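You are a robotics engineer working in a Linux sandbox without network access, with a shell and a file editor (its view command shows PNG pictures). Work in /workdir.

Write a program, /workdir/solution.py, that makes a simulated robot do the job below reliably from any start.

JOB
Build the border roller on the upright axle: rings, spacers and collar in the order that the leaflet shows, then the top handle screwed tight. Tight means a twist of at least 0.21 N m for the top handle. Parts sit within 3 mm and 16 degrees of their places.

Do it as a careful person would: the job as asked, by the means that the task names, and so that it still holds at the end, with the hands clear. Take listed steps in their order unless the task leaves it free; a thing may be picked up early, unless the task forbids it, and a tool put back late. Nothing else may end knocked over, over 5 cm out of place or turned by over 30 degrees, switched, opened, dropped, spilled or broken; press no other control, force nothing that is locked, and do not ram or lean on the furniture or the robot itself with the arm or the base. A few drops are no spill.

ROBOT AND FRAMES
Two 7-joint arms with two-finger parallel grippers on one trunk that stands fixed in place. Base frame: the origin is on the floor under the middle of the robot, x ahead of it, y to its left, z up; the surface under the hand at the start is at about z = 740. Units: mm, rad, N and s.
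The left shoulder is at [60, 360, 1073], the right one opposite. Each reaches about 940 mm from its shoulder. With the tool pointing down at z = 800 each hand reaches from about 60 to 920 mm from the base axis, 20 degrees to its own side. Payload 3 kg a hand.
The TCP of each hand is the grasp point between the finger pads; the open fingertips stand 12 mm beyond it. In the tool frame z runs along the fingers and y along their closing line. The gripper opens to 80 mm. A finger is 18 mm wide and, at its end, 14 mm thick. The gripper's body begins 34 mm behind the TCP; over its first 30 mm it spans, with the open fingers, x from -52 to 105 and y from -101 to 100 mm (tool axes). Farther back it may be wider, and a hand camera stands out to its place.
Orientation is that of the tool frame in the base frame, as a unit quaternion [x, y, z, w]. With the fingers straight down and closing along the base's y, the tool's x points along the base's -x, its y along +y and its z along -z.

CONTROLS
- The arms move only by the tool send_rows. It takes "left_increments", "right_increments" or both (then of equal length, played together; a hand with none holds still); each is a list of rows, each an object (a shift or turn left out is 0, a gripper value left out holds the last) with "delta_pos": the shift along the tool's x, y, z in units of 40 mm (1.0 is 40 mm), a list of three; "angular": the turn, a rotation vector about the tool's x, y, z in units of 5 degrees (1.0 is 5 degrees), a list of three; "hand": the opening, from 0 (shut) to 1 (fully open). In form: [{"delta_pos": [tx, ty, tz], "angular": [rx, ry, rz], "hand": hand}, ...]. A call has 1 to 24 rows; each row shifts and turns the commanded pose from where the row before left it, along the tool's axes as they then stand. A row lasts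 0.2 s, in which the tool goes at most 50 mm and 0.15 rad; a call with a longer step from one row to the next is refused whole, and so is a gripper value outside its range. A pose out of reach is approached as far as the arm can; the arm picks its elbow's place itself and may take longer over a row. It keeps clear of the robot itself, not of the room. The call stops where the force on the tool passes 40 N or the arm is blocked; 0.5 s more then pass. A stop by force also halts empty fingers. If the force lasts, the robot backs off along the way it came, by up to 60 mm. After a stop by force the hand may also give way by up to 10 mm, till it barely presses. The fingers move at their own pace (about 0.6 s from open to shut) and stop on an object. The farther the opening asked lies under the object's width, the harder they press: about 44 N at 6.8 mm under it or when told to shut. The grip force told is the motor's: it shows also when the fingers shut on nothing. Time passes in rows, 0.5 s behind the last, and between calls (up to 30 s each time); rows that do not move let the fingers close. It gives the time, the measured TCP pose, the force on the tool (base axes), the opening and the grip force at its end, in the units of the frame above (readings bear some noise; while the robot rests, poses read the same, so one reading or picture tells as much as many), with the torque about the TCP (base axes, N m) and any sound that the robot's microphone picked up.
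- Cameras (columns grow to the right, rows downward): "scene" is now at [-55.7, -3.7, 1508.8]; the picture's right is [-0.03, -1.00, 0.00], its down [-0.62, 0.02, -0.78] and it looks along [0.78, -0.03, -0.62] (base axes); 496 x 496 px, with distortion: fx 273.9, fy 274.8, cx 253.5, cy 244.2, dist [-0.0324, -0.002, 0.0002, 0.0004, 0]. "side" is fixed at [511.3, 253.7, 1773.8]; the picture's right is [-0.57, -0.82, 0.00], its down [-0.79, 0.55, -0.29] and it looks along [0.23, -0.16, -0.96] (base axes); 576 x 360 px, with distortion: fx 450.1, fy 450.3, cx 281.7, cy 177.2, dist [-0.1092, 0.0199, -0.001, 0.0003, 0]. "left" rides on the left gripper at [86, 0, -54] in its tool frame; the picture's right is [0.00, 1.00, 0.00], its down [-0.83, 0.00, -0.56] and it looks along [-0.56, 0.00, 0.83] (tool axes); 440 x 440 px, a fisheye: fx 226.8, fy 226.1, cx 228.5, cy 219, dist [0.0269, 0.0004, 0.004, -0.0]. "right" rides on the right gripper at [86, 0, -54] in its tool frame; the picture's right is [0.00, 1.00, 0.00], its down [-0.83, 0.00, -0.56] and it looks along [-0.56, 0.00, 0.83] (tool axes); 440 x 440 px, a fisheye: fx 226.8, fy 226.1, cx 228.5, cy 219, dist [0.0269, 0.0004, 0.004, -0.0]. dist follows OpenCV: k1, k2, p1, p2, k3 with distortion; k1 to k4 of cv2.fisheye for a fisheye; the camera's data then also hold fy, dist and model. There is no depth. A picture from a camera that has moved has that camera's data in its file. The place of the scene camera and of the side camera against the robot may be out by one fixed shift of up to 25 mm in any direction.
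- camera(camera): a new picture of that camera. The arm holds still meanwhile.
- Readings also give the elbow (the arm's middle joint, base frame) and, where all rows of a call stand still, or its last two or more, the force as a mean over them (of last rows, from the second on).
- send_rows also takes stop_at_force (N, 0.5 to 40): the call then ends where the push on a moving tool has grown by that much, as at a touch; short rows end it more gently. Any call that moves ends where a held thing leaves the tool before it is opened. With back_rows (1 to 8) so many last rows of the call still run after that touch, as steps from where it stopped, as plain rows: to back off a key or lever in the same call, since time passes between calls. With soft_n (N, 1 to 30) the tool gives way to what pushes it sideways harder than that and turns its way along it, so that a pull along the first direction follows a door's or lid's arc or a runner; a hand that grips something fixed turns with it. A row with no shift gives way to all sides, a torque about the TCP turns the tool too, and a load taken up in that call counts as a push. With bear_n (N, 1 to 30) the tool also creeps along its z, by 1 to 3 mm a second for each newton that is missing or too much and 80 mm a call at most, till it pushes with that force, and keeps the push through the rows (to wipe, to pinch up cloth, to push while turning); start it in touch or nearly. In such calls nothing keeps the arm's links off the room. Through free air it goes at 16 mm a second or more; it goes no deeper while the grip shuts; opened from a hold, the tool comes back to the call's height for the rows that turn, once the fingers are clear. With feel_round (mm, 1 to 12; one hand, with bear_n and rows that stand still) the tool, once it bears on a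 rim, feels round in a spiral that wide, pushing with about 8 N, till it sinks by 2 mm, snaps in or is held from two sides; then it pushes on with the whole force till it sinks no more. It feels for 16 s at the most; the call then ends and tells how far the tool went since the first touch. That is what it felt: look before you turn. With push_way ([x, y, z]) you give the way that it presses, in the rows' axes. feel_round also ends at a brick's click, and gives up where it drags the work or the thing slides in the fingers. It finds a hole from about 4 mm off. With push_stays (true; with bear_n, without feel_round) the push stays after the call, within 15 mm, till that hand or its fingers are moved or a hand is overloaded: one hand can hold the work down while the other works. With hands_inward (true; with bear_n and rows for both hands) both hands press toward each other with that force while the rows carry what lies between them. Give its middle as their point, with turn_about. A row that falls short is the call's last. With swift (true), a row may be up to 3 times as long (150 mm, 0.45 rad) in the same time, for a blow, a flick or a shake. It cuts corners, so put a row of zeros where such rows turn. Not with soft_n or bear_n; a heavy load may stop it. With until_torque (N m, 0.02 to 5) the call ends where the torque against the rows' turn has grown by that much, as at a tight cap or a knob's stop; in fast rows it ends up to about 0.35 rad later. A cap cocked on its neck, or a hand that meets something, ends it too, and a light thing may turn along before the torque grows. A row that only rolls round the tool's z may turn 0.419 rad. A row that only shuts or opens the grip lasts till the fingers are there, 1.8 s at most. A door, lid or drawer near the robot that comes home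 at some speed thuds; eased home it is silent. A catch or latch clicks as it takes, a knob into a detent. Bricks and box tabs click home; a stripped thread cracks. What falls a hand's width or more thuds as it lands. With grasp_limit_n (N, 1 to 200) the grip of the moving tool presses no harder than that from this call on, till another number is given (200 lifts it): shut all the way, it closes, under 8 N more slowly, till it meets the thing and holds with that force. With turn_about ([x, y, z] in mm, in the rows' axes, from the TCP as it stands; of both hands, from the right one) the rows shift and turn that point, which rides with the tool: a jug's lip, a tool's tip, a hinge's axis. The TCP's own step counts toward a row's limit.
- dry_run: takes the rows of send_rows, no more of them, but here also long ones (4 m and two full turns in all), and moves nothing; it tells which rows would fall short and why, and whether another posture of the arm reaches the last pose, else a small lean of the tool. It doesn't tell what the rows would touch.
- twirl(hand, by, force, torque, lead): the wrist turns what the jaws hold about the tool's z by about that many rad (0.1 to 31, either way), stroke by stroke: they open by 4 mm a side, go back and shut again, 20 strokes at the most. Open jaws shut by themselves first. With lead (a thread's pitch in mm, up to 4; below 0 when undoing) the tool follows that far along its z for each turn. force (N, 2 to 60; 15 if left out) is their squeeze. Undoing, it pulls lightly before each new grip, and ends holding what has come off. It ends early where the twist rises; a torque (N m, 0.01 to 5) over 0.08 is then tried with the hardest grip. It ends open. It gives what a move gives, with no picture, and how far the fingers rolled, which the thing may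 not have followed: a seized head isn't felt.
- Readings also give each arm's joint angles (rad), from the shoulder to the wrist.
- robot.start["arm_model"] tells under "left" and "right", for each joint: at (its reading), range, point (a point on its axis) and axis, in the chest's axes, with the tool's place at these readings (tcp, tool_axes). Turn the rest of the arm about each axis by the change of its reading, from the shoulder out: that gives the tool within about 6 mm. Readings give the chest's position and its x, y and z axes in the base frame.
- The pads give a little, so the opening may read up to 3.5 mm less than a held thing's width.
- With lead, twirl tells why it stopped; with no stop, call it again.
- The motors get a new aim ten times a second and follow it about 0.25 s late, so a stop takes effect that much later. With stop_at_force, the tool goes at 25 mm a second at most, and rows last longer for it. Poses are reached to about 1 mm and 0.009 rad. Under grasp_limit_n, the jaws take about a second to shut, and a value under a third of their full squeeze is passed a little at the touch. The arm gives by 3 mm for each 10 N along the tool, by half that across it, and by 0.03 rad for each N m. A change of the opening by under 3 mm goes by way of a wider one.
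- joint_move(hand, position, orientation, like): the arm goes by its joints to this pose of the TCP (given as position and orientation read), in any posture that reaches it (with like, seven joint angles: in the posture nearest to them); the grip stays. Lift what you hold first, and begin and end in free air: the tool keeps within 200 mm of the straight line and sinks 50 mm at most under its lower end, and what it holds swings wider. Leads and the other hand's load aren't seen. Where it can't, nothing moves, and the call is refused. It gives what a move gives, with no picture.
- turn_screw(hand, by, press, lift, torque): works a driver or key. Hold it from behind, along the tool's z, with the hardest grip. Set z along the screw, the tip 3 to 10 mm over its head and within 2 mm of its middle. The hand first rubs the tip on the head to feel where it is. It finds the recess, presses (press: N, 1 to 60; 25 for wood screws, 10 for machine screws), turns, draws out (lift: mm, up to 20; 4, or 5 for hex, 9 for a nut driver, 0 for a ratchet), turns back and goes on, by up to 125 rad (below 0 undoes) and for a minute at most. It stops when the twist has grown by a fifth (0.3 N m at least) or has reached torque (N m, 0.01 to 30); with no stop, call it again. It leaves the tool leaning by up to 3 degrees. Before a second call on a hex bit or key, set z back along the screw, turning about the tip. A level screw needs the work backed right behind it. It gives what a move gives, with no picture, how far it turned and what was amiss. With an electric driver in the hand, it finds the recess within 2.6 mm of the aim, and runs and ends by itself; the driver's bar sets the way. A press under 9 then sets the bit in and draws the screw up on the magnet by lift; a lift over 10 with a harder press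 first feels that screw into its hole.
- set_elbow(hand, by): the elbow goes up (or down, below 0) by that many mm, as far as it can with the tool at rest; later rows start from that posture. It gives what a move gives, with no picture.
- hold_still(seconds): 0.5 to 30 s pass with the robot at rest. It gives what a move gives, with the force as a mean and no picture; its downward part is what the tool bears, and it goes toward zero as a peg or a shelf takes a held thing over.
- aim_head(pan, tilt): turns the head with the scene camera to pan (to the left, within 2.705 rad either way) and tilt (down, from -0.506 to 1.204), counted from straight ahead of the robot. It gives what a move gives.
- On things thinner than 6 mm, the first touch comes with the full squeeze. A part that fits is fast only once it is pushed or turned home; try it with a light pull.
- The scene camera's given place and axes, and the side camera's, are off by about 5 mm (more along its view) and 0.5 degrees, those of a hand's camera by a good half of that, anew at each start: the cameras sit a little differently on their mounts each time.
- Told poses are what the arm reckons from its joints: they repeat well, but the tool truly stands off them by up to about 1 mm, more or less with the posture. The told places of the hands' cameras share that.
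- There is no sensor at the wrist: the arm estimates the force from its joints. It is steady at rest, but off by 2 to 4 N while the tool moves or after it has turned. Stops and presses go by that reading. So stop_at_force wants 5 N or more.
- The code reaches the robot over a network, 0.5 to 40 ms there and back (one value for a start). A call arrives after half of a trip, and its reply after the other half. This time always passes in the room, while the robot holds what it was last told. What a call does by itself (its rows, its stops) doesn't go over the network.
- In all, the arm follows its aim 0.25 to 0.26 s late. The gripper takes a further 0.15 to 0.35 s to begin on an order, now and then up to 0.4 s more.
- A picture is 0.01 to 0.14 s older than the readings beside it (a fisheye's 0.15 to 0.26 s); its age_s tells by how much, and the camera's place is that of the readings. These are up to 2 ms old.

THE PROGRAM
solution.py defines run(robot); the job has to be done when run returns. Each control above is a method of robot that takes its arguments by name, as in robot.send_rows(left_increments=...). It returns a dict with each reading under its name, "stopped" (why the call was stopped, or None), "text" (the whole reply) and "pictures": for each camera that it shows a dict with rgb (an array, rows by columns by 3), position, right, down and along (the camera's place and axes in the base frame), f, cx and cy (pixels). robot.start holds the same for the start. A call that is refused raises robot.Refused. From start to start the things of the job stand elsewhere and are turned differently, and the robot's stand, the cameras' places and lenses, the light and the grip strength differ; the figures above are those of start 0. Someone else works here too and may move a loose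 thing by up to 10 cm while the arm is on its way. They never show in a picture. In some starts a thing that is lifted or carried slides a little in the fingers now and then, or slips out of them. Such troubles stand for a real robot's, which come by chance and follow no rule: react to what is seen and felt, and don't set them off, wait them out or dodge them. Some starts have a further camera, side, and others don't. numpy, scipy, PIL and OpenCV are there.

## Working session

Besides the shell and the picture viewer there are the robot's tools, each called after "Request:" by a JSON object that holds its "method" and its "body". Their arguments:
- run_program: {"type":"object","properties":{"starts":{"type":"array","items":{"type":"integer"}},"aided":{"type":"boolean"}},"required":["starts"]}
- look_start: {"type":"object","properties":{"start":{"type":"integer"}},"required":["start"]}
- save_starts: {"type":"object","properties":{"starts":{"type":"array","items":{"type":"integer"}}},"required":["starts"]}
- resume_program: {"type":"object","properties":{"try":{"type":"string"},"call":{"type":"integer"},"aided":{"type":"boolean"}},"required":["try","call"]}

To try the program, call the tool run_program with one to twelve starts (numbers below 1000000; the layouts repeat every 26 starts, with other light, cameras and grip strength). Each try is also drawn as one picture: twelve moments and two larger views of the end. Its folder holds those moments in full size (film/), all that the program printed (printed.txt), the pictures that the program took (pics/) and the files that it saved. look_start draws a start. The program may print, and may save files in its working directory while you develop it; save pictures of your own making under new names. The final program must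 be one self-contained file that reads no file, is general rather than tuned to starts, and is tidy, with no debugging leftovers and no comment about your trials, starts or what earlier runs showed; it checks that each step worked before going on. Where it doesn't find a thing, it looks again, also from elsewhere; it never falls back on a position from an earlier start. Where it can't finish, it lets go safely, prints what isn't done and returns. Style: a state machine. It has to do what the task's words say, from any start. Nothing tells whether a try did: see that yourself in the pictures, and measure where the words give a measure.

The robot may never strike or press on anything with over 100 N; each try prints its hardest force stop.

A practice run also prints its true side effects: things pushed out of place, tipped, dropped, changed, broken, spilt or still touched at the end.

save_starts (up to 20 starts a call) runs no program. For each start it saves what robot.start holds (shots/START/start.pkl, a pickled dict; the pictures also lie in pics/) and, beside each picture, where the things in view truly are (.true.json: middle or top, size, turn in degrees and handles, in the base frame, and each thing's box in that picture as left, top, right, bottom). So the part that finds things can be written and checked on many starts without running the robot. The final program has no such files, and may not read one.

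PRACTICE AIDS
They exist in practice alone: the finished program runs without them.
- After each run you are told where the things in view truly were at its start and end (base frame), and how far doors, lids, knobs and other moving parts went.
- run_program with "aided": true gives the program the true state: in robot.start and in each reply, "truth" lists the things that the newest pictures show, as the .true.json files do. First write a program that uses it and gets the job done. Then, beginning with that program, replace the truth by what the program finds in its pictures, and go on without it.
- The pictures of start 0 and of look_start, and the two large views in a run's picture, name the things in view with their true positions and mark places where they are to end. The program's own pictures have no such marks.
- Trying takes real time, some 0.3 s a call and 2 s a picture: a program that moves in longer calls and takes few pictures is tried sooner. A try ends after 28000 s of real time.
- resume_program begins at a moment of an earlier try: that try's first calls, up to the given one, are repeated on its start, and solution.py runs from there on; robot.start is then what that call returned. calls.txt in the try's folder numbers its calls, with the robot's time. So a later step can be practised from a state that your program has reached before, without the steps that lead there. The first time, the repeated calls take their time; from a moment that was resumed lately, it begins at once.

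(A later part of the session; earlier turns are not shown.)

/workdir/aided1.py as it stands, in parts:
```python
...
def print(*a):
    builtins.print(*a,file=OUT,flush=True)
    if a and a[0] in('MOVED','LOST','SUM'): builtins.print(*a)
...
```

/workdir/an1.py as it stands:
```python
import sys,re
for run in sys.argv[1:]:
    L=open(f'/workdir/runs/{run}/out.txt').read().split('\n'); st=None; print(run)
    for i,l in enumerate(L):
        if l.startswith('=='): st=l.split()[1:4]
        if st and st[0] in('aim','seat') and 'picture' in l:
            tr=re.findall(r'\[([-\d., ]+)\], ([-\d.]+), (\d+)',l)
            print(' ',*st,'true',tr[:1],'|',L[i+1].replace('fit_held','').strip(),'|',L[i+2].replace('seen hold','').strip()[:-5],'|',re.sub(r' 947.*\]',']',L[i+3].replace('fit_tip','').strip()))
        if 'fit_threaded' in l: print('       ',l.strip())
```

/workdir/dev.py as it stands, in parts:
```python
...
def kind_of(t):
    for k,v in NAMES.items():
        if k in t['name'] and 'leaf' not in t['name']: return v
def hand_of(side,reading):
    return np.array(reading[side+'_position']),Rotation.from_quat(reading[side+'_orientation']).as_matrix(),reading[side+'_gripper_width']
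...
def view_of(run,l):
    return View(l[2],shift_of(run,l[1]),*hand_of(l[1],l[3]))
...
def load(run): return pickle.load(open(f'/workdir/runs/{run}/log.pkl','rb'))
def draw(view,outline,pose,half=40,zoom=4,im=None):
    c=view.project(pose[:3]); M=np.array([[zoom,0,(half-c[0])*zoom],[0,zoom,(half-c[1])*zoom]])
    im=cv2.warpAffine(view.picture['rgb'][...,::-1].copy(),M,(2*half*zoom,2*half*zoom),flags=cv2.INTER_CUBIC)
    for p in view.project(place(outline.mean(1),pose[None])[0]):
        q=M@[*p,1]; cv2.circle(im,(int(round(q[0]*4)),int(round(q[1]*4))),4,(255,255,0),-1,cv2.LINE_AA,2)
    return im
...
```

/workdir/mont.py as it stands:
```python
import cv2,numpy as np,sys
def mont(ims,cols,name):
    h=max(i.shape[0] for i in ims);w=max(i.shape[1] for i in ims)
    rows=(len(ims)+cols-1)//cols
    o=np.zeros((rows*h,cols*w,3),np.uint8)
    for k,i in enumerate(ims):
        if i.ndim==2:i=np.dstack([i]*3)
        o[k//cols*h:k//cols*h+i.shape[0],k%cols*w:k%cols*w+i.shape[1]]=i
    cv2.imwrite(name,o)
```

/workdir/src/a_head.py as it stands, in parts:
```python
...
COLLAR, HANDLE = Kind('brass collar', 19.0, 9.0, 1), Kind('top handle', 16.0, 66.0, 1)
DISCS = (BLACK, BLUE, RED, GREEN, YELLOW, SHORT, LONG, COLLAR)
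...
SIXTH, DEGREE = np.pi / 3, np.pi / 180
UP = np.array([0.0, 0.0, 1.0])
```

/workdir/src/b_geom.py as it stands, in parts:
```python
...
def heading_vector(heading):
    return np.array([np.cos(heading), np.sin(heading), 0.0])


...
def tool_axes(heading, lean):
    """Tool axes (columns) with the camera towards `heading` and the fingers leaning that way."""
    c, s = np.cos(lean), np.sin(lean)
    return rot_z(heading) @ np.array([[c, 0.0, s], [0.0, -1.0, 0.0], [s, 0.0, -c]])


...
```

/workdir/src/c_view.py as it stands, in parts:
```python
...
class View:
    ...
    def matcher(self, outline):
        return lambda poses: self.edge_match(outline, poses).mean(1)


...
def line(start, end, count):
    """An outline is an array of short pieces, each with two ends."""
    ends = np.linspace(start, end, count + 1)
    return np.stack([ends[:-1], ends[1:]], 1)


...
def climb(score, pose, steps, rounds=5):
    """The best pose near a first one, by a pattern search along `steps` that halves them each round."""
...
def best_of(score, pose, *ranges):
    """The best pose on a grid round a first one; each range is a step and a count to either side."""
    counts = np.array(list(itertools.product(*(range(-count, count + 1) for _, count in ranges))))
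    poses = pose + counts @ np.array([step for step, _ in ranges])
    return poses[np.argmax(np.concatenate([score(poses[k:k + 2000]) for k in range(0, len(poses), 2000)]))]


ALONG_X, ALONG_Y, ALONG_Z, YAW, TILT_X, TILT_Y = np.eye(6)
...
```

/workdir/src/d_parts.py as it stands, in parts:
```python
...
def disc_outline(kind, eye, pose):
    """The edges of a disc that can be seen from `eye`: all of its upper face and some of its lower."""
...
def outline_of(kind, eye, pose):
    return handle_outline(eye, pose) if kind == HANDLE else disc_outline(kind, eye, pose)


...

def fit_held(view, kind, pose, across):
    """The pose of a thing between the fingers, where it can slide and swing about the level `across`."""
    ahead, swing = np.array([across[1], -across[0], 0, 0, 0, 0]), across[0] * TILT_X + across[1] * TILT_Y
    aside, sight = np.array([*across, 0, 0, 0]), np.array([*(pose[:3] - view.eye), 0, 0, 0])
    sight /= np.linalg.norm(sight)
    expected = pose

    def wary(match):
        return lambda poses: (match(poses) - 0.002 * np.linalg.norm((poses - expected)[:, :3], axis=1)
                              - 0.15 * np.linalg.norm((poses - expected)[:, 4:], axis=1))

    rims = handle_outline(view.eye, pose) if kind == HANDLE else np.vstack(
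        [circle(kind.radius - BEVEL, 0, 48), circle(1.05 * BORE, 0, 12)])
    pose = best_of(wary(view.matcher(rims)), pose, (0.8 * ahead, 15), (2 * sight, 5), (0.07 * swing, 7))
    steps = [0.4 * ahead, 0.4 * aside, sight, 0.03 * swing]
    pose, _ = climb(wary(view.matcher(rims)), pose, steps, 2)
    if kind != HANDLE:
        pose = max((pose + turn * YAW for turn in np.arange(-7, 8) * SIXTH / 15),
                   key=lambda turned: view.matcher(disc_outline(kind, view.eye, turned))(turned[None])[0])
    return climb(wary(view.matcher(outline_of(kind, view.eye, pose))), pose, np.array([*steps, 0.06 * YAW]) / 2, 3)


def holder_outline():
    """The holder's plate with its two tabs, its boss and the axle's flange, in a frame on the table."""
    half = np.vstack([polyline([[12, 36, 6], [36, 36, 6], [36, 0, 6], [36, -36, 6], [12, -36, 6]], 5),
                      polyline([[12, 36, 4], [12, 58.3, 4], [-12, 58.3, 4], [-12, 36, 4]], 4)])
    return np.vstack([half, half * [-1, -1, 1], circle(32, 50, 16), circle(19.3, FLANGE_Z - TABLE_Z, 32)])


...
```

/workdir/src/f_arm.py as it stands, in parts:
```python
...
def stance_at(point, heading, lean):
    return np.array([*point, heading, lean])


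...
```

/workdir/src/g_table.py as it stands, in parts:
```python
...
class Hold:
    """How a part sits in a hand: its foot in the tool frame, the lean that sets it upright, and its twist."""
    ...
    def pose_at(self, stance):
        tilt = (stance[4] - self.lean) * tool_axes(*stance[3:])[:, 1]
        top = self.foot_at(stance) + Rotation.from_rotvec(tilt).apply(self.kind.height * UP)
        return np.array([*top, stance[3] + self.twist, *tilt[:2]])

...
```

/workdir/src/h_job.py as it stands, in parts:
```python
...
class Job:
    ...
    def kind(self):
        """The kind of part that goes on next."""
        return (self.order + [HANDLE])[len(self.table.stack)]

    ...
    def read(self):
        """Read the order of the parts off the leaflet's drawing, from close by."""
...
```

Request:
{"method": "run_program", "body": {"starts": [7,8,10,11,12,13,14,15], "aided": true}}

```text
start 7: the program ran to its end; ended at 607 s after 415 calls; force stops 0; side effects: none; picture: runs/016_start7/film.png
truly, at the start (base frame, mm): line pattern ring middle [797.0, 272.0, 746.0], turned -86.0 degrees; short spacer middle [816.0, -259.0, 744.0], turned -68.0 degrees; wave pattern ring middle [666.0, -60.0, 746.0], turned -58.0 degrees; long spacer middle [835.0, 362.0, 747.0], turned -44.0 degrees; dot pattern ring middle [702.0, -176.0, 746.0], turned -8.0 degrees; long spacer middle [747.0, -111.0, 747.0], turned -7.0 degrees; diamond pattern ring middle [626.0, 107.0, 746.0], turned -23.0 degrees; short spacer middle [706.0, 94.0, 744.0], turned 20.0 degrees; bar pattern ring middle [649.0, 275.0, 746.0], turned 47.0 degrees; brass collar middle [665.0, -375.0, 744.0], turned 77.0 degrees; top handle middle [906.0, -322.0, 773.0], turned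 124.0 degrees; roller axle middle [777.0, 10.0, 845.0], turned -90.0 degrees
truly, at the end (base frame, mm): line pattern ring middle [777.0, 10.0, 822.0], turned -153.0 degrees; short spacer middle [777.0, 10.0, 907.0], turned -34.0 degrees; wave pattern ring middle [777.0, 10.0, 843.0], turned -94.0 degrees; long spacer middle [777.0, 10.0, 883.0], turned -94.0 degrees; dot pattern ring middle [777.0, 10.0, 870.0], turned 87.0 degrees; long spacer middle [777.0, 10.0, 856.0], turned -35.0 degrees; diamond pattern ring middle [777.0, 10.0, 897.0], turned -94.0 degrees; short spacer middle [777.0, 10.0, 832.0], turned 25.0 degrees; bar pattern ring middle [777.0, 10.0, 918.0], turned -36.0 degrees; brass collar middle [777.0, 10.0, 928.0], turned -155.0 degrees; top handle middle [777.0, 10.0, 966.0], turned 153.0 degrees; short bar middle [747.0, -597.0, 756.0], turned 0.0 degrees; long bar middle [747.0, -649.0, 756.0], turned 0.0 degrees; bar rest middle [747.0, -675.0, 746.0], turned -90.0 degrees; border roller leaflet middle [1011.0, 157.0, 873.0], turned -99.0 degrees; short bar middle [747.0, -701.0, 756.0], turned 0.0 degrees
Done: the roller is built and its handle is tight.
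ODD

start 8: the program ran to its end; ended at 700 s after 454 calls; force stops 0; side effects: none; picture: runs/016_start8/film.png
truly, at the start (base frame, mm): line pattern ring middle [822.0, 270.0, 746.0], turned -76.0 degrees; short spacer middle [698.0, -267.0, 744.0], turned -101.0 degrees; wave pattern ring middle [719.0, -133.0, 746.0], turned -24.0 degrees; long spacer middle [892.0, 364.0, 747.0], turned -4.0 degrees; dot pattern ring middle [796.0, -232.0, 746.0], turned 10.0 degrees; long spacer middle [882.0, -90.0, 747.0], turned -9.0 degrees; diamond pattern ring middle [736.0, 173.0, 746.0], turned 49.0 degrees; short spacer middle [860.0, 173.0, 744.0], turned 19.0 degrees; bar pattern ring middle [736.0, 262.0, 746.0], turned 62.0 degrees; brass collar middle [704.0, -388.0, 744.0], turned 60.0 degrees; top handle middle [807.0, -318.0, 773.0], turned 124.0 degrees; roller axle middle [777.0, 10.0, 845.0], turned -90.0 degrees
truly, at the end (base frame, mm): line pattern ring middle [777.0, 11.0, 822.0], turned -153.0 degrees; short spacer middle [777.0, 11.0, 907.0], turned 25.0 degrees; wave pattern ring middle [777.0, 11.0, 843.0], turned -33.0 degrees; long spacer middle [777.0, 10.0, 883.0], turned -33.0 degrees; dot pattern ring middle [777.0, 10.0, 870.0], turned 26.0 degrees; long spacer middle [777.0, 10.0, 856.0], turned -93.0 degrees; diamond pattern ring middle [777.0, 11.0, 897.0], turned 25.0 degrees; short spacer middle [777.0, 10.0, 832.0], turned -33.0 degrees; bar pattern ring middle [777.0, 11.0, 918.0], turned -36.0 degrees; brass collar middle [777.0, 11.0, 928.0], turned 84.0 degrees; top handle middle [777.0, 10.0, 966.0], turned 153.0 degrees; short bar middle [747.0, -597.0, 756.0], turned 0.0 degrees; long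 bar middle [747.0, -649.0, 756.0], turned 0.0 degrees; border roller leaflet middle [1036.0, 213.0, 873.0], turned -93.0 degrees; bar rest middle [747.0, -675.0, 746.0], turned -90.0 degrees; short bar middle [747.0, -701.0, 756.0], turned 0.0 degrees
Done: the roller is built and its handle is tight.
ODD 3:pick>hover 3:hover>choose HEARD(thud) 3:carry>recover 3:recover>choose

start 10: the program ran to its end; ended at 628 s after 432 calls; force stops 0; side effects: none; picture: runs/016_start10/film.png
truly, at the start (base frame, mm): line pattern ring middle [838.0, 279.0, 746.0], turned -91.0 degrees; short spacer middle [639.0, -197.0, 744.0], turned -74.0 degrees; wave pattern ring middle [689.0, -99.0, 746.0], turned -48.0 degrees; long spacer middle [771.0, 280.0, 747.0], turned -46.0 degrees; dot pattern ring middle [865.0, -225.0, 746.0], turned -43.0 degrees; long spacer middle [819.0, -151.0, 747.0], turned 24.0 degrees; diamond pattern ring middle [634.0, 42.0, 746.0], turned -3.0 degrees; short spacer middle [811.0, 171.0, 744.0], turned -2.0 degrees; bar pattern ring middle [668.0, 200.0, 746.0], turned 71.0 degrees; brass collar middle [653.0, -267.0, 744.0], turned 41.0 degrees; top handle middle [681.0, -339.0, 773.0], turned 81.0 degrees; roller axle middle [777.0, 10.0, 845.0], turned -90.0 degrees
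truly, at the end (base frame, mm): line pattern ring middle [777.0, 10.0, 822.0], turned -153.0 degrees; short spacer middle [777.0, 10.0, 907.0], turned 27.0 degrees; wave pattern ring middle [777.0, 10.0, 843.0], turned -33.0 degrees; long spacer middle [777.0, 10.0, 883.0], turned -93.0 degrees; dot pattern ring middle [777.0, 10.0, 870.0], turned -33.0 degrees; long spacer middle [777.0, 10.0, 856.0], turned 87.0 degrees; diamond pattern ring middle [777.0, 10.0, 897.0], turned -34.0 degrees; short spacer middle [777.0, 10.0, 832.0], turned -93.0 degrees; bar pattern ring middle [777.0, 10.0, 918.0], turned -35.0 degrees; brass collar middle [777.0, 10.0, 928.0], turned 146.0 degrees; top handle middle [777.0, 10.0, 966.0], turned 149.0 degrees; short bar middle [747.0, -597.0, 756.0], turned 0.0 degrees; long bar middle [747.0, -649.0, 756.0], turned 0.0 degrees; bar rest middle [747.0, -675.0, 746.0], turned -90.0 degrees; short bar middle [747.0, -701.0, 756.0], turned 0.0 degrees; border roller leaflet middle [1051.0, 151.0, 873.0], turned -76.0 degrees
Done: the roller is built and its handle is tight.
ODD 4:carry>recover 4:recover>choose

start 11: the program ran to its end; ended at 680 s after 443 calls; force stops 1, the hardest at 40 N; side effects: none; picture: runs/016_start11/film.png
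truly, at the start (base frame, mm): line pattern ring middle [850.0, 290.0, 746.0], turned -102.0 degrees; short spacer middle [778.0, -123.0, 744.0], turned -91.0 degrees; wave pattern ring middle [662.0, -50.0, 746.0], turned -71.0 degrees; long spacer middle [674.0, 277.0, 747.0], turned -67.0 degrees; dot pattern ring middle [804.0, -218.0, 746.0], turned -55.0 degrees; long spacer middle [697.0, -167.0, 747.0], turned -27.0 degrees; diamond pattern ring middle [656.0, 170.0, 746.0], turned 35.0 degrees; short spacer middle [881.0, 149.0, 744.0], turned 38.0 degrees; bar pattern ring middle [756.0, 256.0, 746.0], turned 29.0 degrees; brass collar middle [611.0, -344.0, 744.0], turned 26.0 degrees; top handle middle [811.0, -342.0, 773.0], turned 65.0 degrees
truly, at the end (base frame, mm): line pattern ring middle [777.0, 10.0, 822.0], turned -154.0 degrees; short spacer middle [777.0, 10.0, 832.0], turned -94.0 degrees; wave pattern ring middle [777.0, 10.0, 843.0], turned -33.0 degrees; long spacer middle [777.0, 10.0, 856.0], turned -153.0 degrees; dot pattern ring middle [777.0, 10.0, 870.0], turned -34.0 degrees; long spacer middle [777.0, 10.0, 883.0], turned 26.0 degrees; diamond pattern ring middle [777.0, 10.0, 897.0], turned -34.0 degrees; short spacer middle [777.0, 10.0, 907.0], turned 24.0 degrees; bar pattern ring middle [777.0, 10.0, 918.0], turned -95.0 degrees; brass collar middle [777.0, 10.0, 928.0], turned 147.0 degrees; top handle middle [777.0, 10.0, 966.0], turned 106.0 degrees; short bar middle [747.0, -597.0, 756.0], turned 0.0 degrees; long bar middle [747.0, -649.0, 756.0], turned 0.0 degrees; border roller leaflet middle [1038.0, 203.0, 873.0], turned -96.0 degrees; bar rest middle [747.0, -675.0, 746.0], turned -90.0 degrees; short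 bar middle [747.0, -701.0, 756.0], turned 0.0 degrees
Done: the roller is built and its handle is tight.
ODD 1:pick>hover 1:hover>choose 1:pick>hover

start 12: the program ran to its end; ended at 646 s after 444 calls; force stops 0; side effects: none; picture: runs/016_start12/film.png
truly, at the start (base frame, mm): line pattern ring middle [813.0, 263.0, 746.0], turned -63.0 degrees; short spacer middle [645.0, -171.0, 744.0], turned -51.0 degrees; wave pattern ring middle [745.0, -134.0, 746.0], turned -63.0 degrees; long spacer middle [678.0, 369.0, 747.0], turned -76.0 degrees; dot pattern ring middle [831.0, -251.0, 746.0], turned -29.0 degrees; long spacer middle [819.0, -169.0, 747.0], turned -35.0 degrees; diamond pattern ring middle [638.0, 33.0, 746.0], turned 11.0 degrees; short spacer middle [858.0, 133.0, 744.0], turned 56.0 degrees; bar pattern ring middle [726.0, 241.0, 746.0], turned 32.0 degrees; brass collar middle [642.0, -258.0, 744.0], turned 65.0 degrees; top handle middle [836.0, -375.0, 773.0], turned 118.0 degrees; roller axle middle [777.0, 10.0, 845.0], turned -90.0 degrees
truly, at the end (base frame, mm): line pattern ring middle [777.0, 10.0, 822.0], turned -153.0 degrees; short spacer middle [777.0, 10.0, 907.0], turned 26.0 degrees; wave pattern ring middle [777.0, 10.0, 843.0], turned -33.0 degrees; long spacer middle [777.0, 10.0, 883.0], turned 146.0 degrees; dot pattern ring middle [777.0, 10.0, 870.0], turned 26.0 degrees; long spacer middle [777.0, 10.0, 856.0], turned 27.0 degrees; diamond pattern ring middle [777.0, 10.0, 897.0], turned -34.0 degrees; short spacer middle [777.0, 10.0, 832.0], turned 31.0 degrees; bar pattern ring middle [777.0, 10.0, 918.0], turned -94.0 degrees; brass collar middle [777.0, 10.0, 928.0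], turned 146.0 degrees; top handle middle [777.0, 10.0, 966.0], turned 155.0 degrees; short bar middle [747.0, -597.0, 756.0], turned 0.0 degrees; long bar middle [747.0, -649.0, 756.0], turned 0.0 degrees; border roller leaflet middle [1038.0, 196.0, 873.0], turned -98.0 degrees; bar rest middle [747.0, -675.0, 746.0], turned -90.0 degrees; short bar middle [747.0, -701.0, 756.0], turned 0.0 degrees
Done: the roller is built and its handle is tight.
ODD 1:aim>put_back 1:put_back>choose

start 13: the program ran to its end; ended at 592 s after 412 calls; force stops 0; side effects: none; picture: runs/016_start13/film.png
truly, at the start (base frame, mm): line pattern ring middle [809.0, 266.0, 746.0], turned -88.0 degrees; short spacer middle [597.0, -163.0, 744.0], turned -105.0 degrees; wave pattern ring middle [673.0, -134.0, 746.0], turned -91.0 degrees; long spacer middle [685.0, 371.0, 747.0], turned -39.0 degrees; dot pattern ring middle [867.0, -224.0, 746.0], turned -55.0 degrees; long spacer middle [743.0, -181.0, 747.0], turned 14.0 degrees; diamond pattern ring middle [609.0, 81.0, 746.0], turned -13.0 degrees; short spacer middle [850.0, 176.0, 744.0], turned 25.0 degrees; bar pattern ring middle [709.0, 229.0, 746.0], turned 46.0 degrees; brass collar middle [638.0, -248.0, 744.0], turned 94.0 degrees; top handle middle [674.0, -373.0, 773.0], turned 86.0 degrees; roller axle middle [777.0, 10.0, 845.0], turned -90.0 degrees
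truly, at the end (base frame, mm): line pattern ring middle [777.0, 10.0, 822.0], turned -153.0 degrees; short spacer middle [777.0, 10.0, 832.0], turned -33.0 degrees; wave pattern ring middle [777.0, 10.0, 843.0], turned -33.0 degrees; long spacer middle [777.0, 11.0, 883.0], turned -153.0 degrees; dot pattern ring middle [777.0, 10.0, 870.0], turned -34.0 degrees; long spacer middle [777.0, 10.0, 856.0], turned 86.0 degrees; diamond pattern ring middle [777.0, 10.0, 897.0], turned -93.0 degrees; short spacer middle [777.0, 10.0, 907.0], turned 27.0 degrees; bar pattern ring middle [777.0, 10.0, 918.0], turned -34.0 degrees; brass collar middle [777.0, 10.0, 928.0], turned -153.0 degrees; top handle middle [777.0, 10.0, 966.0], turned 170.0 degrees; short bar middle [747.0, -597.0, 756.0], turned 0.0 degrees; long bar middle [747.0, -649.0, 756.0], turned 0.0 degrees; bar rest middle [747.0, -675.0, 746.0], turned -90.0 degrees; border roller leaflet middle [1053.0, 209.0, 873.0], turned -77.0 degrees; short bar middle [747.0, -701.0, 756.0], turned 0.0 degrees
Done: the roller is built and its handle is tight.
ODD

start 14: the program ran to its end; ended at 644 s after 431 calls; force stops 0; side effects: none; picture: runs/016_start14/film.png
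truly, at the start (base frame, mm): line pattern ring middle [818.0, 240.0, 746.0], turned -122.0 degrees; short spacer middle [728.0, -254.0, 744.0], turned -87.0 degrees; wave pattern ring middle [657.0, -161.0, 746.0], turned -67.0 degrees; long spacer middle [722.0, 333.0, 747.0], turned -40.0 degrees; dot pattern ring middle [835.0, -232.0, 746.0], turned -40.0 degrees; long spacer middle [773.0, -93.0, 747.0], turned -6.0 degrees; diamond pattern ring middle [628.0, 103.0, 746.0], turned 45.0 degrees; short spacer middle [769.0, 128.0, 744.0], turned 45.0 degrees; bar pattern ring middle [706.0, 219.0, 746.0], turned 74.0 degrees; brass collar middle [723.0, -343.0, 744.0], turned 78.0 degrees; top handle middle [871.0, -335.0, 773.0], turned 104.0 degrees; roller axle middle [777.0, 10.0, 845.0], turned -90.0 degrees
truly, at the end (base frame, mm): line pattern ring middle [777.0, 10.0, 822.0], turned -154.0 degrees; short spacer middle [777.0, 10.0, 907.0], turned 26.0 degrees; wave pattern ring middle [777.0, 10.0, 843.0], turned 27.0 degrees; long spacer middle [777.0, 10.0, 883.0], turned -154.0 degrees; dot pattern ring middle [777.0, 10.0, 870.0], turned 26.0 degrees; long spacer middle [777.0, 10.0, 856.0], turned -33.0 degrees; diamond pattern ring middle [777.0, 10.0, 897.0], turned -34.0 degrees; short spacer middle [777.0, 10.0, 832.0], turned 27.0 degrees; bar pattern ring middle [777.0, 10.0, 918.0], turned -34.0 degrees; brass collar middle [777.0, 10.0, 928.0], turned 145.0 degrees; top handle middle [777.0, 10.0, 966.0], turned 154.0 degrees; short bar middle [747.0, -597.0, 756.0], turned 0.0 degrees; long bar middle [747.0, -649.0, 756.0], turned 0.0 degrees; border roller leaflet middle [1029.0, 224.0, 873.0], turned -81.0 degrees; bar rest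 middle [747.0, -675.0, 746.0], turned -90.0 degrees; short bar middle [747.0, -701.0, 756.0], turned 0.0 degrees
Done: the roller is built and its handle is tight.
ODD 1:pick>hover 1:hover>choose

start 15: the program ran to its end; ended at 668 s after 436 calls; force stops 0; side effects: none; picture: runs/016_start15/film.png
truly, at the start (base frame, mm): line pattern ring middle [847.0, 271.0, 746.0], turned -102.0 degrees; short spacer middle [623.0, -149.0, 744.0], turned -95.0 degrees; wave pattern ring middle [699.0, -90.0, 746.0], turned -32.0 degrees; long spacer middle [841.0, 348.0, 747.0], turned -20.0 degrees; dot pattern ring middle [797.0, -222.0, 746.0], turned -35.0 degrees; long spacer middle [859.0, -65.0, 747.0], turned 2.0 degrees; diamond pattern ring middle [662.0, 115.0, 746.0], turned 36.0 degrees; short spacer middle [821.0, 113.0, 744.0], turned -9.0 degrees; bar pattern ring middle [750.0, 279.0, 746.0], turned 76.0 degrees; brass collar middle [639.0, -244.0, 744.0], turned 60.0 degrees; top handle middle [755.0, -364.0, 773.0], turned 75.0 degrees; roller axle middle [777.0, 10.0, 845.0], turned -90.0 degrees
truly, at the end (base frame, mm): line pattern ring middle [777.0, 10.0, 822.0], turned -154.0 degrees; short spacer middle [777.0, 10.0, 907.0], turned 26.0 degrees; wave pattern ring middle [777.0, 10.0, 843.0], turned -34.0 degrees; long spacer middle [777.0, 10.0, 883.0], turned -34.0 degrees; dot pattern ring middle [777.0, 10.0, 870.0], turned 26.0 degrees; long spacer middle [777.0, 10.0, 856.0], turned -33.0 degrees; diamond pattern ring middle [777.0, 10.0, 897.0], turned -34.0 degrees; short spacer middle [777.0, 10.0, 832.0], turned 26.0 degrees; bar pattern ring middle [777.0, 10.0, 918.0], turned 25.0 degrees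; brass collar middle [777.0, 10.0, 928.0], turned 147.0 degrees; top handle middle [777.0, 10.0, 966.0], turned 150.0 degrees; short bar middle [747.0, -597.0, 756.0], turned 0.0 degrees; long bar middle [747.0, -649.0, 756.0], turned 0.0 degrees; bar rest middle [747.0, -675.0, 746.0], turned -90.0 degrees; border roller leaflet middle [1043.0, 190.0, 873.0], turned -80.0 degrees; short bar middle [747.0, -701.0, 756.0], turned 0.0 degrees
Done: the roller is built and its handle is tight.
ODD 9:pick>hover 9:hover>choose
```

```bash
cd /workdir
grep -n -B22 -A12 'force' runs/016_start11/out.txt | grep -v parts | cut -d- -f2- | cut -c1-190 | head -60; echo; python an1.py 016_start12 | sed "s/'//g" | sed -n 4,9p | cut -c1-210
```

```text
#52 picture 12 right [('short spa', [778.0, -123.0, 744.0], -91.0, 0)]
== pick 1 short brown spacer
#53 t90.3 r n1 [ 777.8 -125.   801.6] h24 l30 F [2.5, 0.1, -0.8] Tz 0.21 w 46.1   
#54 t92.1 r n6 [ 777.9 -124.4  778.9] h24 l30 F [0.7, -0.5, 0.0] Tz 0.03 w 46.1   
#56 picture 13 right [('short spa', [820.0, -156.0, 744.0], -94.0, 0)]
    fit_standing [ 782.9 -128.9  749. ] [60.3  0.   0. ] 0.07
#57 t94.3 r n3 [ 777.9 -124.9  827.3] h24 l30 F [1.4, -0.5, -0.4] Tz 0.02 w 46.1   
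== hover 1 short brown spacer
#58 t98.1 r n16 [ 777.6 -124.8  826.9] h24 l30 F [0.5, -0.1, 0.4] Tz -0.06 w 46.1   
#60 picture 14 right [('short spa', [820.0, -156.0, 744.0], -94.0, 0)]
== choose 1 short brown spacer
== hover 1 short brown spacer
#61 t103.7 r n17 [ 818.8 -158.1  826.5] h27 l35 F [0.7, 0.8, 1.5] Tz 0.0 w 46.1   
#63 picture 15 right [('short spa', [820.0, -156.0, 744.0], -94.0, 0)]
== pick 1 short brown spacer
#64 t105.9 r n1 [ 818.9 -157.2  800.7] h27 l35 F [0.8, -0.1, -0.7] Tz 0.1 w 46.1   
#65 t107.7 r n6 [ 819.  -157.1  778.5] h27 l35 F [0.2, -1.1, -0.1] Tz -0.1 w 46.1   
#67 picture 16 right [('short spa', [820.0, -156.0, 744.0], -94.0, 0)]
    fit_standing [ 819.8 -157.4  749. ] [23.3  0.   0. ] 0.50
158.1  755.9] h27 l35 F [-0.3, 0.5, -0.1] Tz 0.22 w 46.1 stopped in row 6 (right hand): the force on the tool passed its limit   
#70 picture 17 right [('short spa', [820.0, -156.0, 744.0], -94.0, 0)]
    fit_standing [ 819.5 -157.2  749. ] [28.4  0.   0. ] 0.54
#71 t113.2 r n4 [ 818.1 -157.4  826.1] h27 l35 F [-1.0, 2.0, -0.3] Tz -0.05 w 46.1   
== hover 1 short brown spacer
#72 t117.2 r n16 [ 819.3 -157.5  826.1] h27 l35 F [-0.7, -0.5, 1.6] Tz 0.06 w 46.1   
#74 picture 18 right [('short spa', [820.0, -156.0, 744.0], -94.0, 0)]
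== pick 1 short brown spacer
#75 t119.2 r n1 [ 819.1 -157.2  801.6] h27 l35 F [-0.4, 0.9, 1.1] Tz 0.07 w 46.1   
#76 t121.0 r n6 [ 818.7 -157.9  779. ] h27 l35 F [0.5, 0.3, -0.3] Tz -0.01 w 46.1   
#78 picture 19 right [('short spa', [820.0, -156.0, 744.0], -94.0, 0)]
    fit_standing [ 819.7 -157.3  749. ] [24.7  0.   0. ] 0.50
-
== hover 10 top handle
#276 t422.6 r n16 [ 810.3 -342.5  859.9] h-25 l20 F [0.9, 0.6, -0.8] Tz -0.04 w 41.6   
#278 picture 65 right [('top handl', [811.0, -342.0, 773.0], 65.0, 0)]
== pick 10 top handle
#279 t424.9 r n1 [ 811.7 -342.2  836. ] h-25 l20 F [1.8, -1.4, 0.0] Tz 0.01 w 41.6   
#280 t426.7 r n6 [ 810.8 -341.7  811.6] h-25 l20 F [-1.2, 1.0, 1.2] Tz 0.13 w 41.6   
#282 picture 66 right [('top handl', [811.0, -342.0, 773.0], 65.0, 0)]
    fit_standing [ 810.8 -341.9  806. ] [5.6 0.  0. ] 0.48
#283 t429.9 r n6 [ 810.7 -342.3  789.2] h-25 l20 F [-0.1, 1.0, 0.3] Tz -0.11 w 41.6   
#285 picture 67 right [('top handl', [811.0, -342.0, 773.0], 65.0, 0)]
    fit_standing [ 810.5 -341.6  806. ] [4.3 0.  0. ] 0.49
#286 t433.1 r n1 [ 810.7 -342.3  789.2] h-24 l20 F [0.4, 0.4, -0.3] Tz -0.08 w 23.6   
== carry 10 top handle
#287 t438.5 r n24 [ 735.1  -36.8 1008.9] h47 l20 F [-0.9, -0.2, -1.1] Tz -0.19 w 23.6   
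== aim 10 top handle
#289 picture 68 right [('top handl', [735.0, -35.0, 993.0], 137.0, 0)]
    fit_held [ 735.1  -36.5 1026.7] [77.2  0.3 -0.2] 0.64
    seen hold(foot [-16.    0.2  45.3] lean 19.9 twist 30.1) 0.64
    fit_tip [778.2   8.9 947. ] [89.7  0.   0. ] 0.67
== seat 10 top handle
#290 t441.5 r n6 [ 778.4    8.2 1007.8] h47 l20 F [0.2, 0.3, -0.7] Tz -0.16 w 23.6   
0.3, -1.5, 0.3] Tz 0.14 w 23.6 stopped in row 15 (right hand): the force on the tool changed by as mu  
#293 picture 69 right [('top handl', [778.0, 10.0, 971.0], 137.0, 0)]
    fit_held [ 777.9    8.2 1004.8] [77.2  0.3 -0.2] 0.62
    seen hold(foot [-16.4   0.2  45.4] lean 19.9 twist 30.1) 0.62
== screw 10 top handle
#294 t447.6 r n3 [778.5   8.5 986.9] h27 l20 F [-0.3, 1.7, 1.1] Tz -0.19 w 23.6   [('top handl', [778.0, 10.0, 971.0], 117.0, 0)]
#295 t448.7 r n3 [778.2   8.7 986.8] h7 l20 F [-0.5, 0.1, 0.8] Tz 0.12 w 23.6   [('top handl', [778.0, 10.0, 971.0], 97.0, 0)]

  aim 1 short true [(729.0, 9.0, 964.0, 31.0, 0)] | [730.2   9.7 968.2] [-25.5  -0.3  11. ] 0.45 | (foot [-7.2 -0.1 14.5] lean 41.1 twist 28.9) | [776.8  10.1] 0.81
  aim 1 short true [(738.0, 9.0, 964.0, 32.0, 11)] | [736.2   9.5 966. ] [-28.4   0.2  -8.7] 0.59 | (foot [-9.4  0.1 15.8] lean 32.4 twist 29.8) | [776.8  10.1] 0.75
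  aim 1 short true [(718.0, 10.0, 967.0, 31.0, 2)] | [719.4  10.6 971.7] [-25.8  -0.1   6.5] 0.46 | (foot [-6.9  0.  14.1] lean 39.0 twist 28.2) | [776.5  10.2] 0.73
  aim 1 short true [(739.0, 9.0, 963.0, 32.0, 9)] | [737.5   9.4 966. ] [-27.6   0.2  -6.8] 0.60 | (foot [-9.1 -0.2 15.5] lean 32.4 twist 29.7) | [776.7  10.2] 0.75
  aim 1 short true [(729.0, 10.0, 964.0, 30.0, 0)] | [728.2   9.8 968.1] [-29.9  -0.    0.5] 0.57 | (foot [-7.4 -0.2 15.1] lean 29.9 twist 28.3) | [777.    9.9] 0.78
        fit_threaded 835.00 0.59
```

```bash
cd /workdir && cat >> dev.py <<'E'
def hold_of(l):
    h=Hold.__new__(Hold); h.__dict__.update(l[5][3]); h.kind=[k for k in (*DISCS,HANDLE) if k.name==h.kind][0]; return h
def stance_of(l):
    p,R,w=hand_of(l[1],l[3]); return stance_at(p,np.arctan2(R[0,1],-R[1,1]),np.arctan2(R[2,0],-R[2,2]))
E
cat > t21.py <<'E'
from dev import *
run='016_start12'; L=load(run); ims=[]
for l in L:
    if l[5][0]=='aim' and l[5][1]==1:
        v=view_of(run,l); h=hold_of(l); st=stance_of(l); e=h.pose_at(st)
        p,f=fit_held(v,h.kind,e,tool_axes(*st[3:])[:,1])
        ims+= [draw(v,line([0,0,0],[0,0,1],1),e,60,2),draw(v,disc_outline(h.kind,v.eye,p),p,60,2)]
mont(ims[::2]+ims[1::2],5,'v/a.png')
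E
python t21.py
```

```text
(no output)
```

View /workdir/v/a.png

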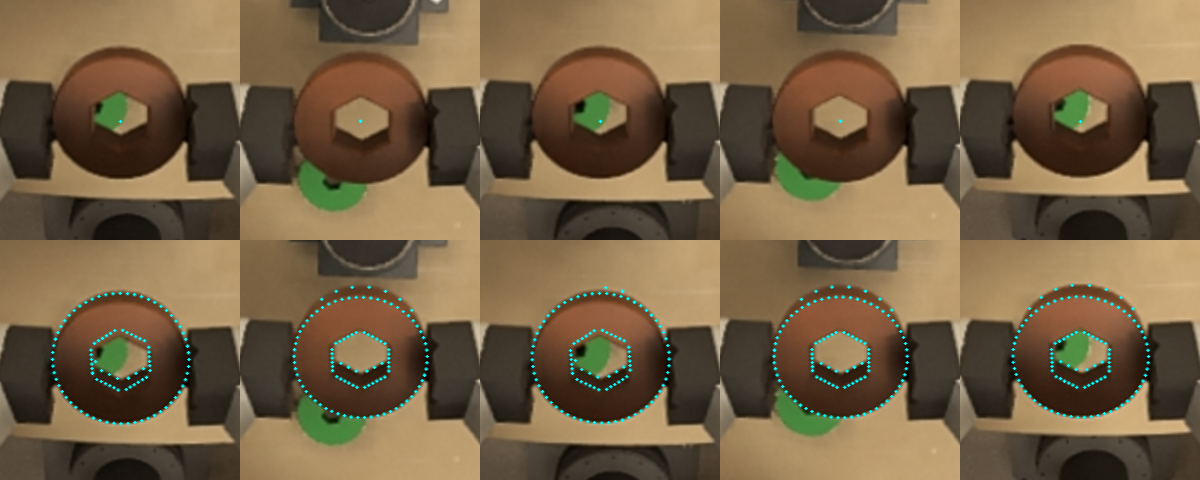

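```bash
cd /workdir && python - <<'E'
s=open('src/d_parts.py').read()
i=s.index('def fit_held('); j=s.index('def holder_outline')
s=s[:i]+'''def fit_held(view, kind, expected, across):
    """The pose of a thing between the fingers, where it can slide and swing about the level `across`."""
    ahead, swing = np.array([across[1], -across[0], 0, 0, 0, 0]), across[0] * TILT_X + across[1] * TILT_Y
    aside, sight = np.array([*across, 0, 0, 0]), np.array([*(expected[:3] - view.eye), 0, 0, 0])
    sight /= np.linalg.norm(sight)
    steps = np.array([0.3 * ahead, 0.3 * aside, 0.7 * sight, 0.02 * swing, 0.04 * YAW])

    def wary(pose):
        match = view.matcher(outline_of(kind, view.eye, pose))
        return lambda poses: (match(poses) - 0.002 * np.linalg.norm((poses - expected)[:, :3], axis=1)
                              - 0.15 * np.linalg.norm((poses - expected)[:, 4:], axis=1))

    firsts = [expected + tilt * swing for tilt in np.arange(-5, 6) * 0.1]
    firsts = [best_of(wary(pose), pose, (0.7 * ahead, 17), (2 * sight, 5), (0.035 * swing, 1)) for pose in firsts]
    firsts = [expected] + sorted(firsts, key=lambda pose: -wary(pose)(pose[None])[0])[:3]
    pose, _ = max((climb(wary(pose), pose, steps, 2) for pose in firsts), key=lambda fit: fit[1])
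    return climb(wary(pose), pose, steps / 2, 2)


'''+s[j:]
open('src/d_parts.py','w').write(s)
E
cat > t22.py <<'E'
from dev import *
rng=np.random.default_rng(0); R=[]; t0=time.time()
for run in sorted(x.split('/')[-1] for x in glob.glob('runs/01[56]_*')):
    for l in load(run):
        if l[5][0]!='aim': continue
        v=view_of(run,l); h=hold_of(l); st=stance_of(l); e=h.pose_at(st); ac=tool_axes(*st[3:])[:,1]
        T=min((t for t in l[4] if kind_of(t)==h.kind),key=lambda t:np.linalg.norm(t['centre']-st[:3]))
        p,f=fit_held(v,h.kind,e,ac); tilt=p[4:]@ac[:2]/DEGREE
        e2=e.copy(); e2[:3]+=rng.uniform(-6,6)*heading_vector(st[3])+rng.uniform(-5,5)*UP; e2[4:]+=rng.uniform(-.35,.35)*ac[:2]; e2[3]+=rng.normal()*.04
        q,g=fit_held(v,h.kind,e2,ac)
        R.append((f,abs(tilt)-T['tilt'],np.linalg.norm(q[:2]-p[:2]),q[2]-p[2],(q-p)[4:]@ac[:2]/DEGREE,g))
        if abs(R[-1][1])>3 or R[-1][2]>1 or abs(R[-1][4])>4: print(run,l[0],h.kind.name,np.array(R[-1]),T['tilt'])
R=np.array(R); print(len(R),(time.time()-t0)/len(R)/2); print(np.percentile(R,[0,5,50,95,100],axis=0))
E
python t22.py
```

```text
016_start11 93 short brown spacer [ 0.52 -1.98  0.4  -1.71 -5.67  0.51] 2
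016_start14 76 short brown spacer [ 0.54 -3.77  0.16  0.69  1.67  0.57] 18
016_start8 136 long white spacer [  0.66   0.21   0.29  -1.72 -12.1    0.62] 0
125 0.4820949754714966
[[  0.43  -3.77   0.01  -1.72 -12.1    0.41]
 [  0.54  -1.01   0.02  -0.62  -1.58   0.53]
 [  0.64   0.63   0.08  -0.12  -0.18   0.6 ]
 [  0.72   2.13   0.28   0.56   1.     0.69]
 [  0.77   2.47   0.4    0.92   2.27   0.72]]
```

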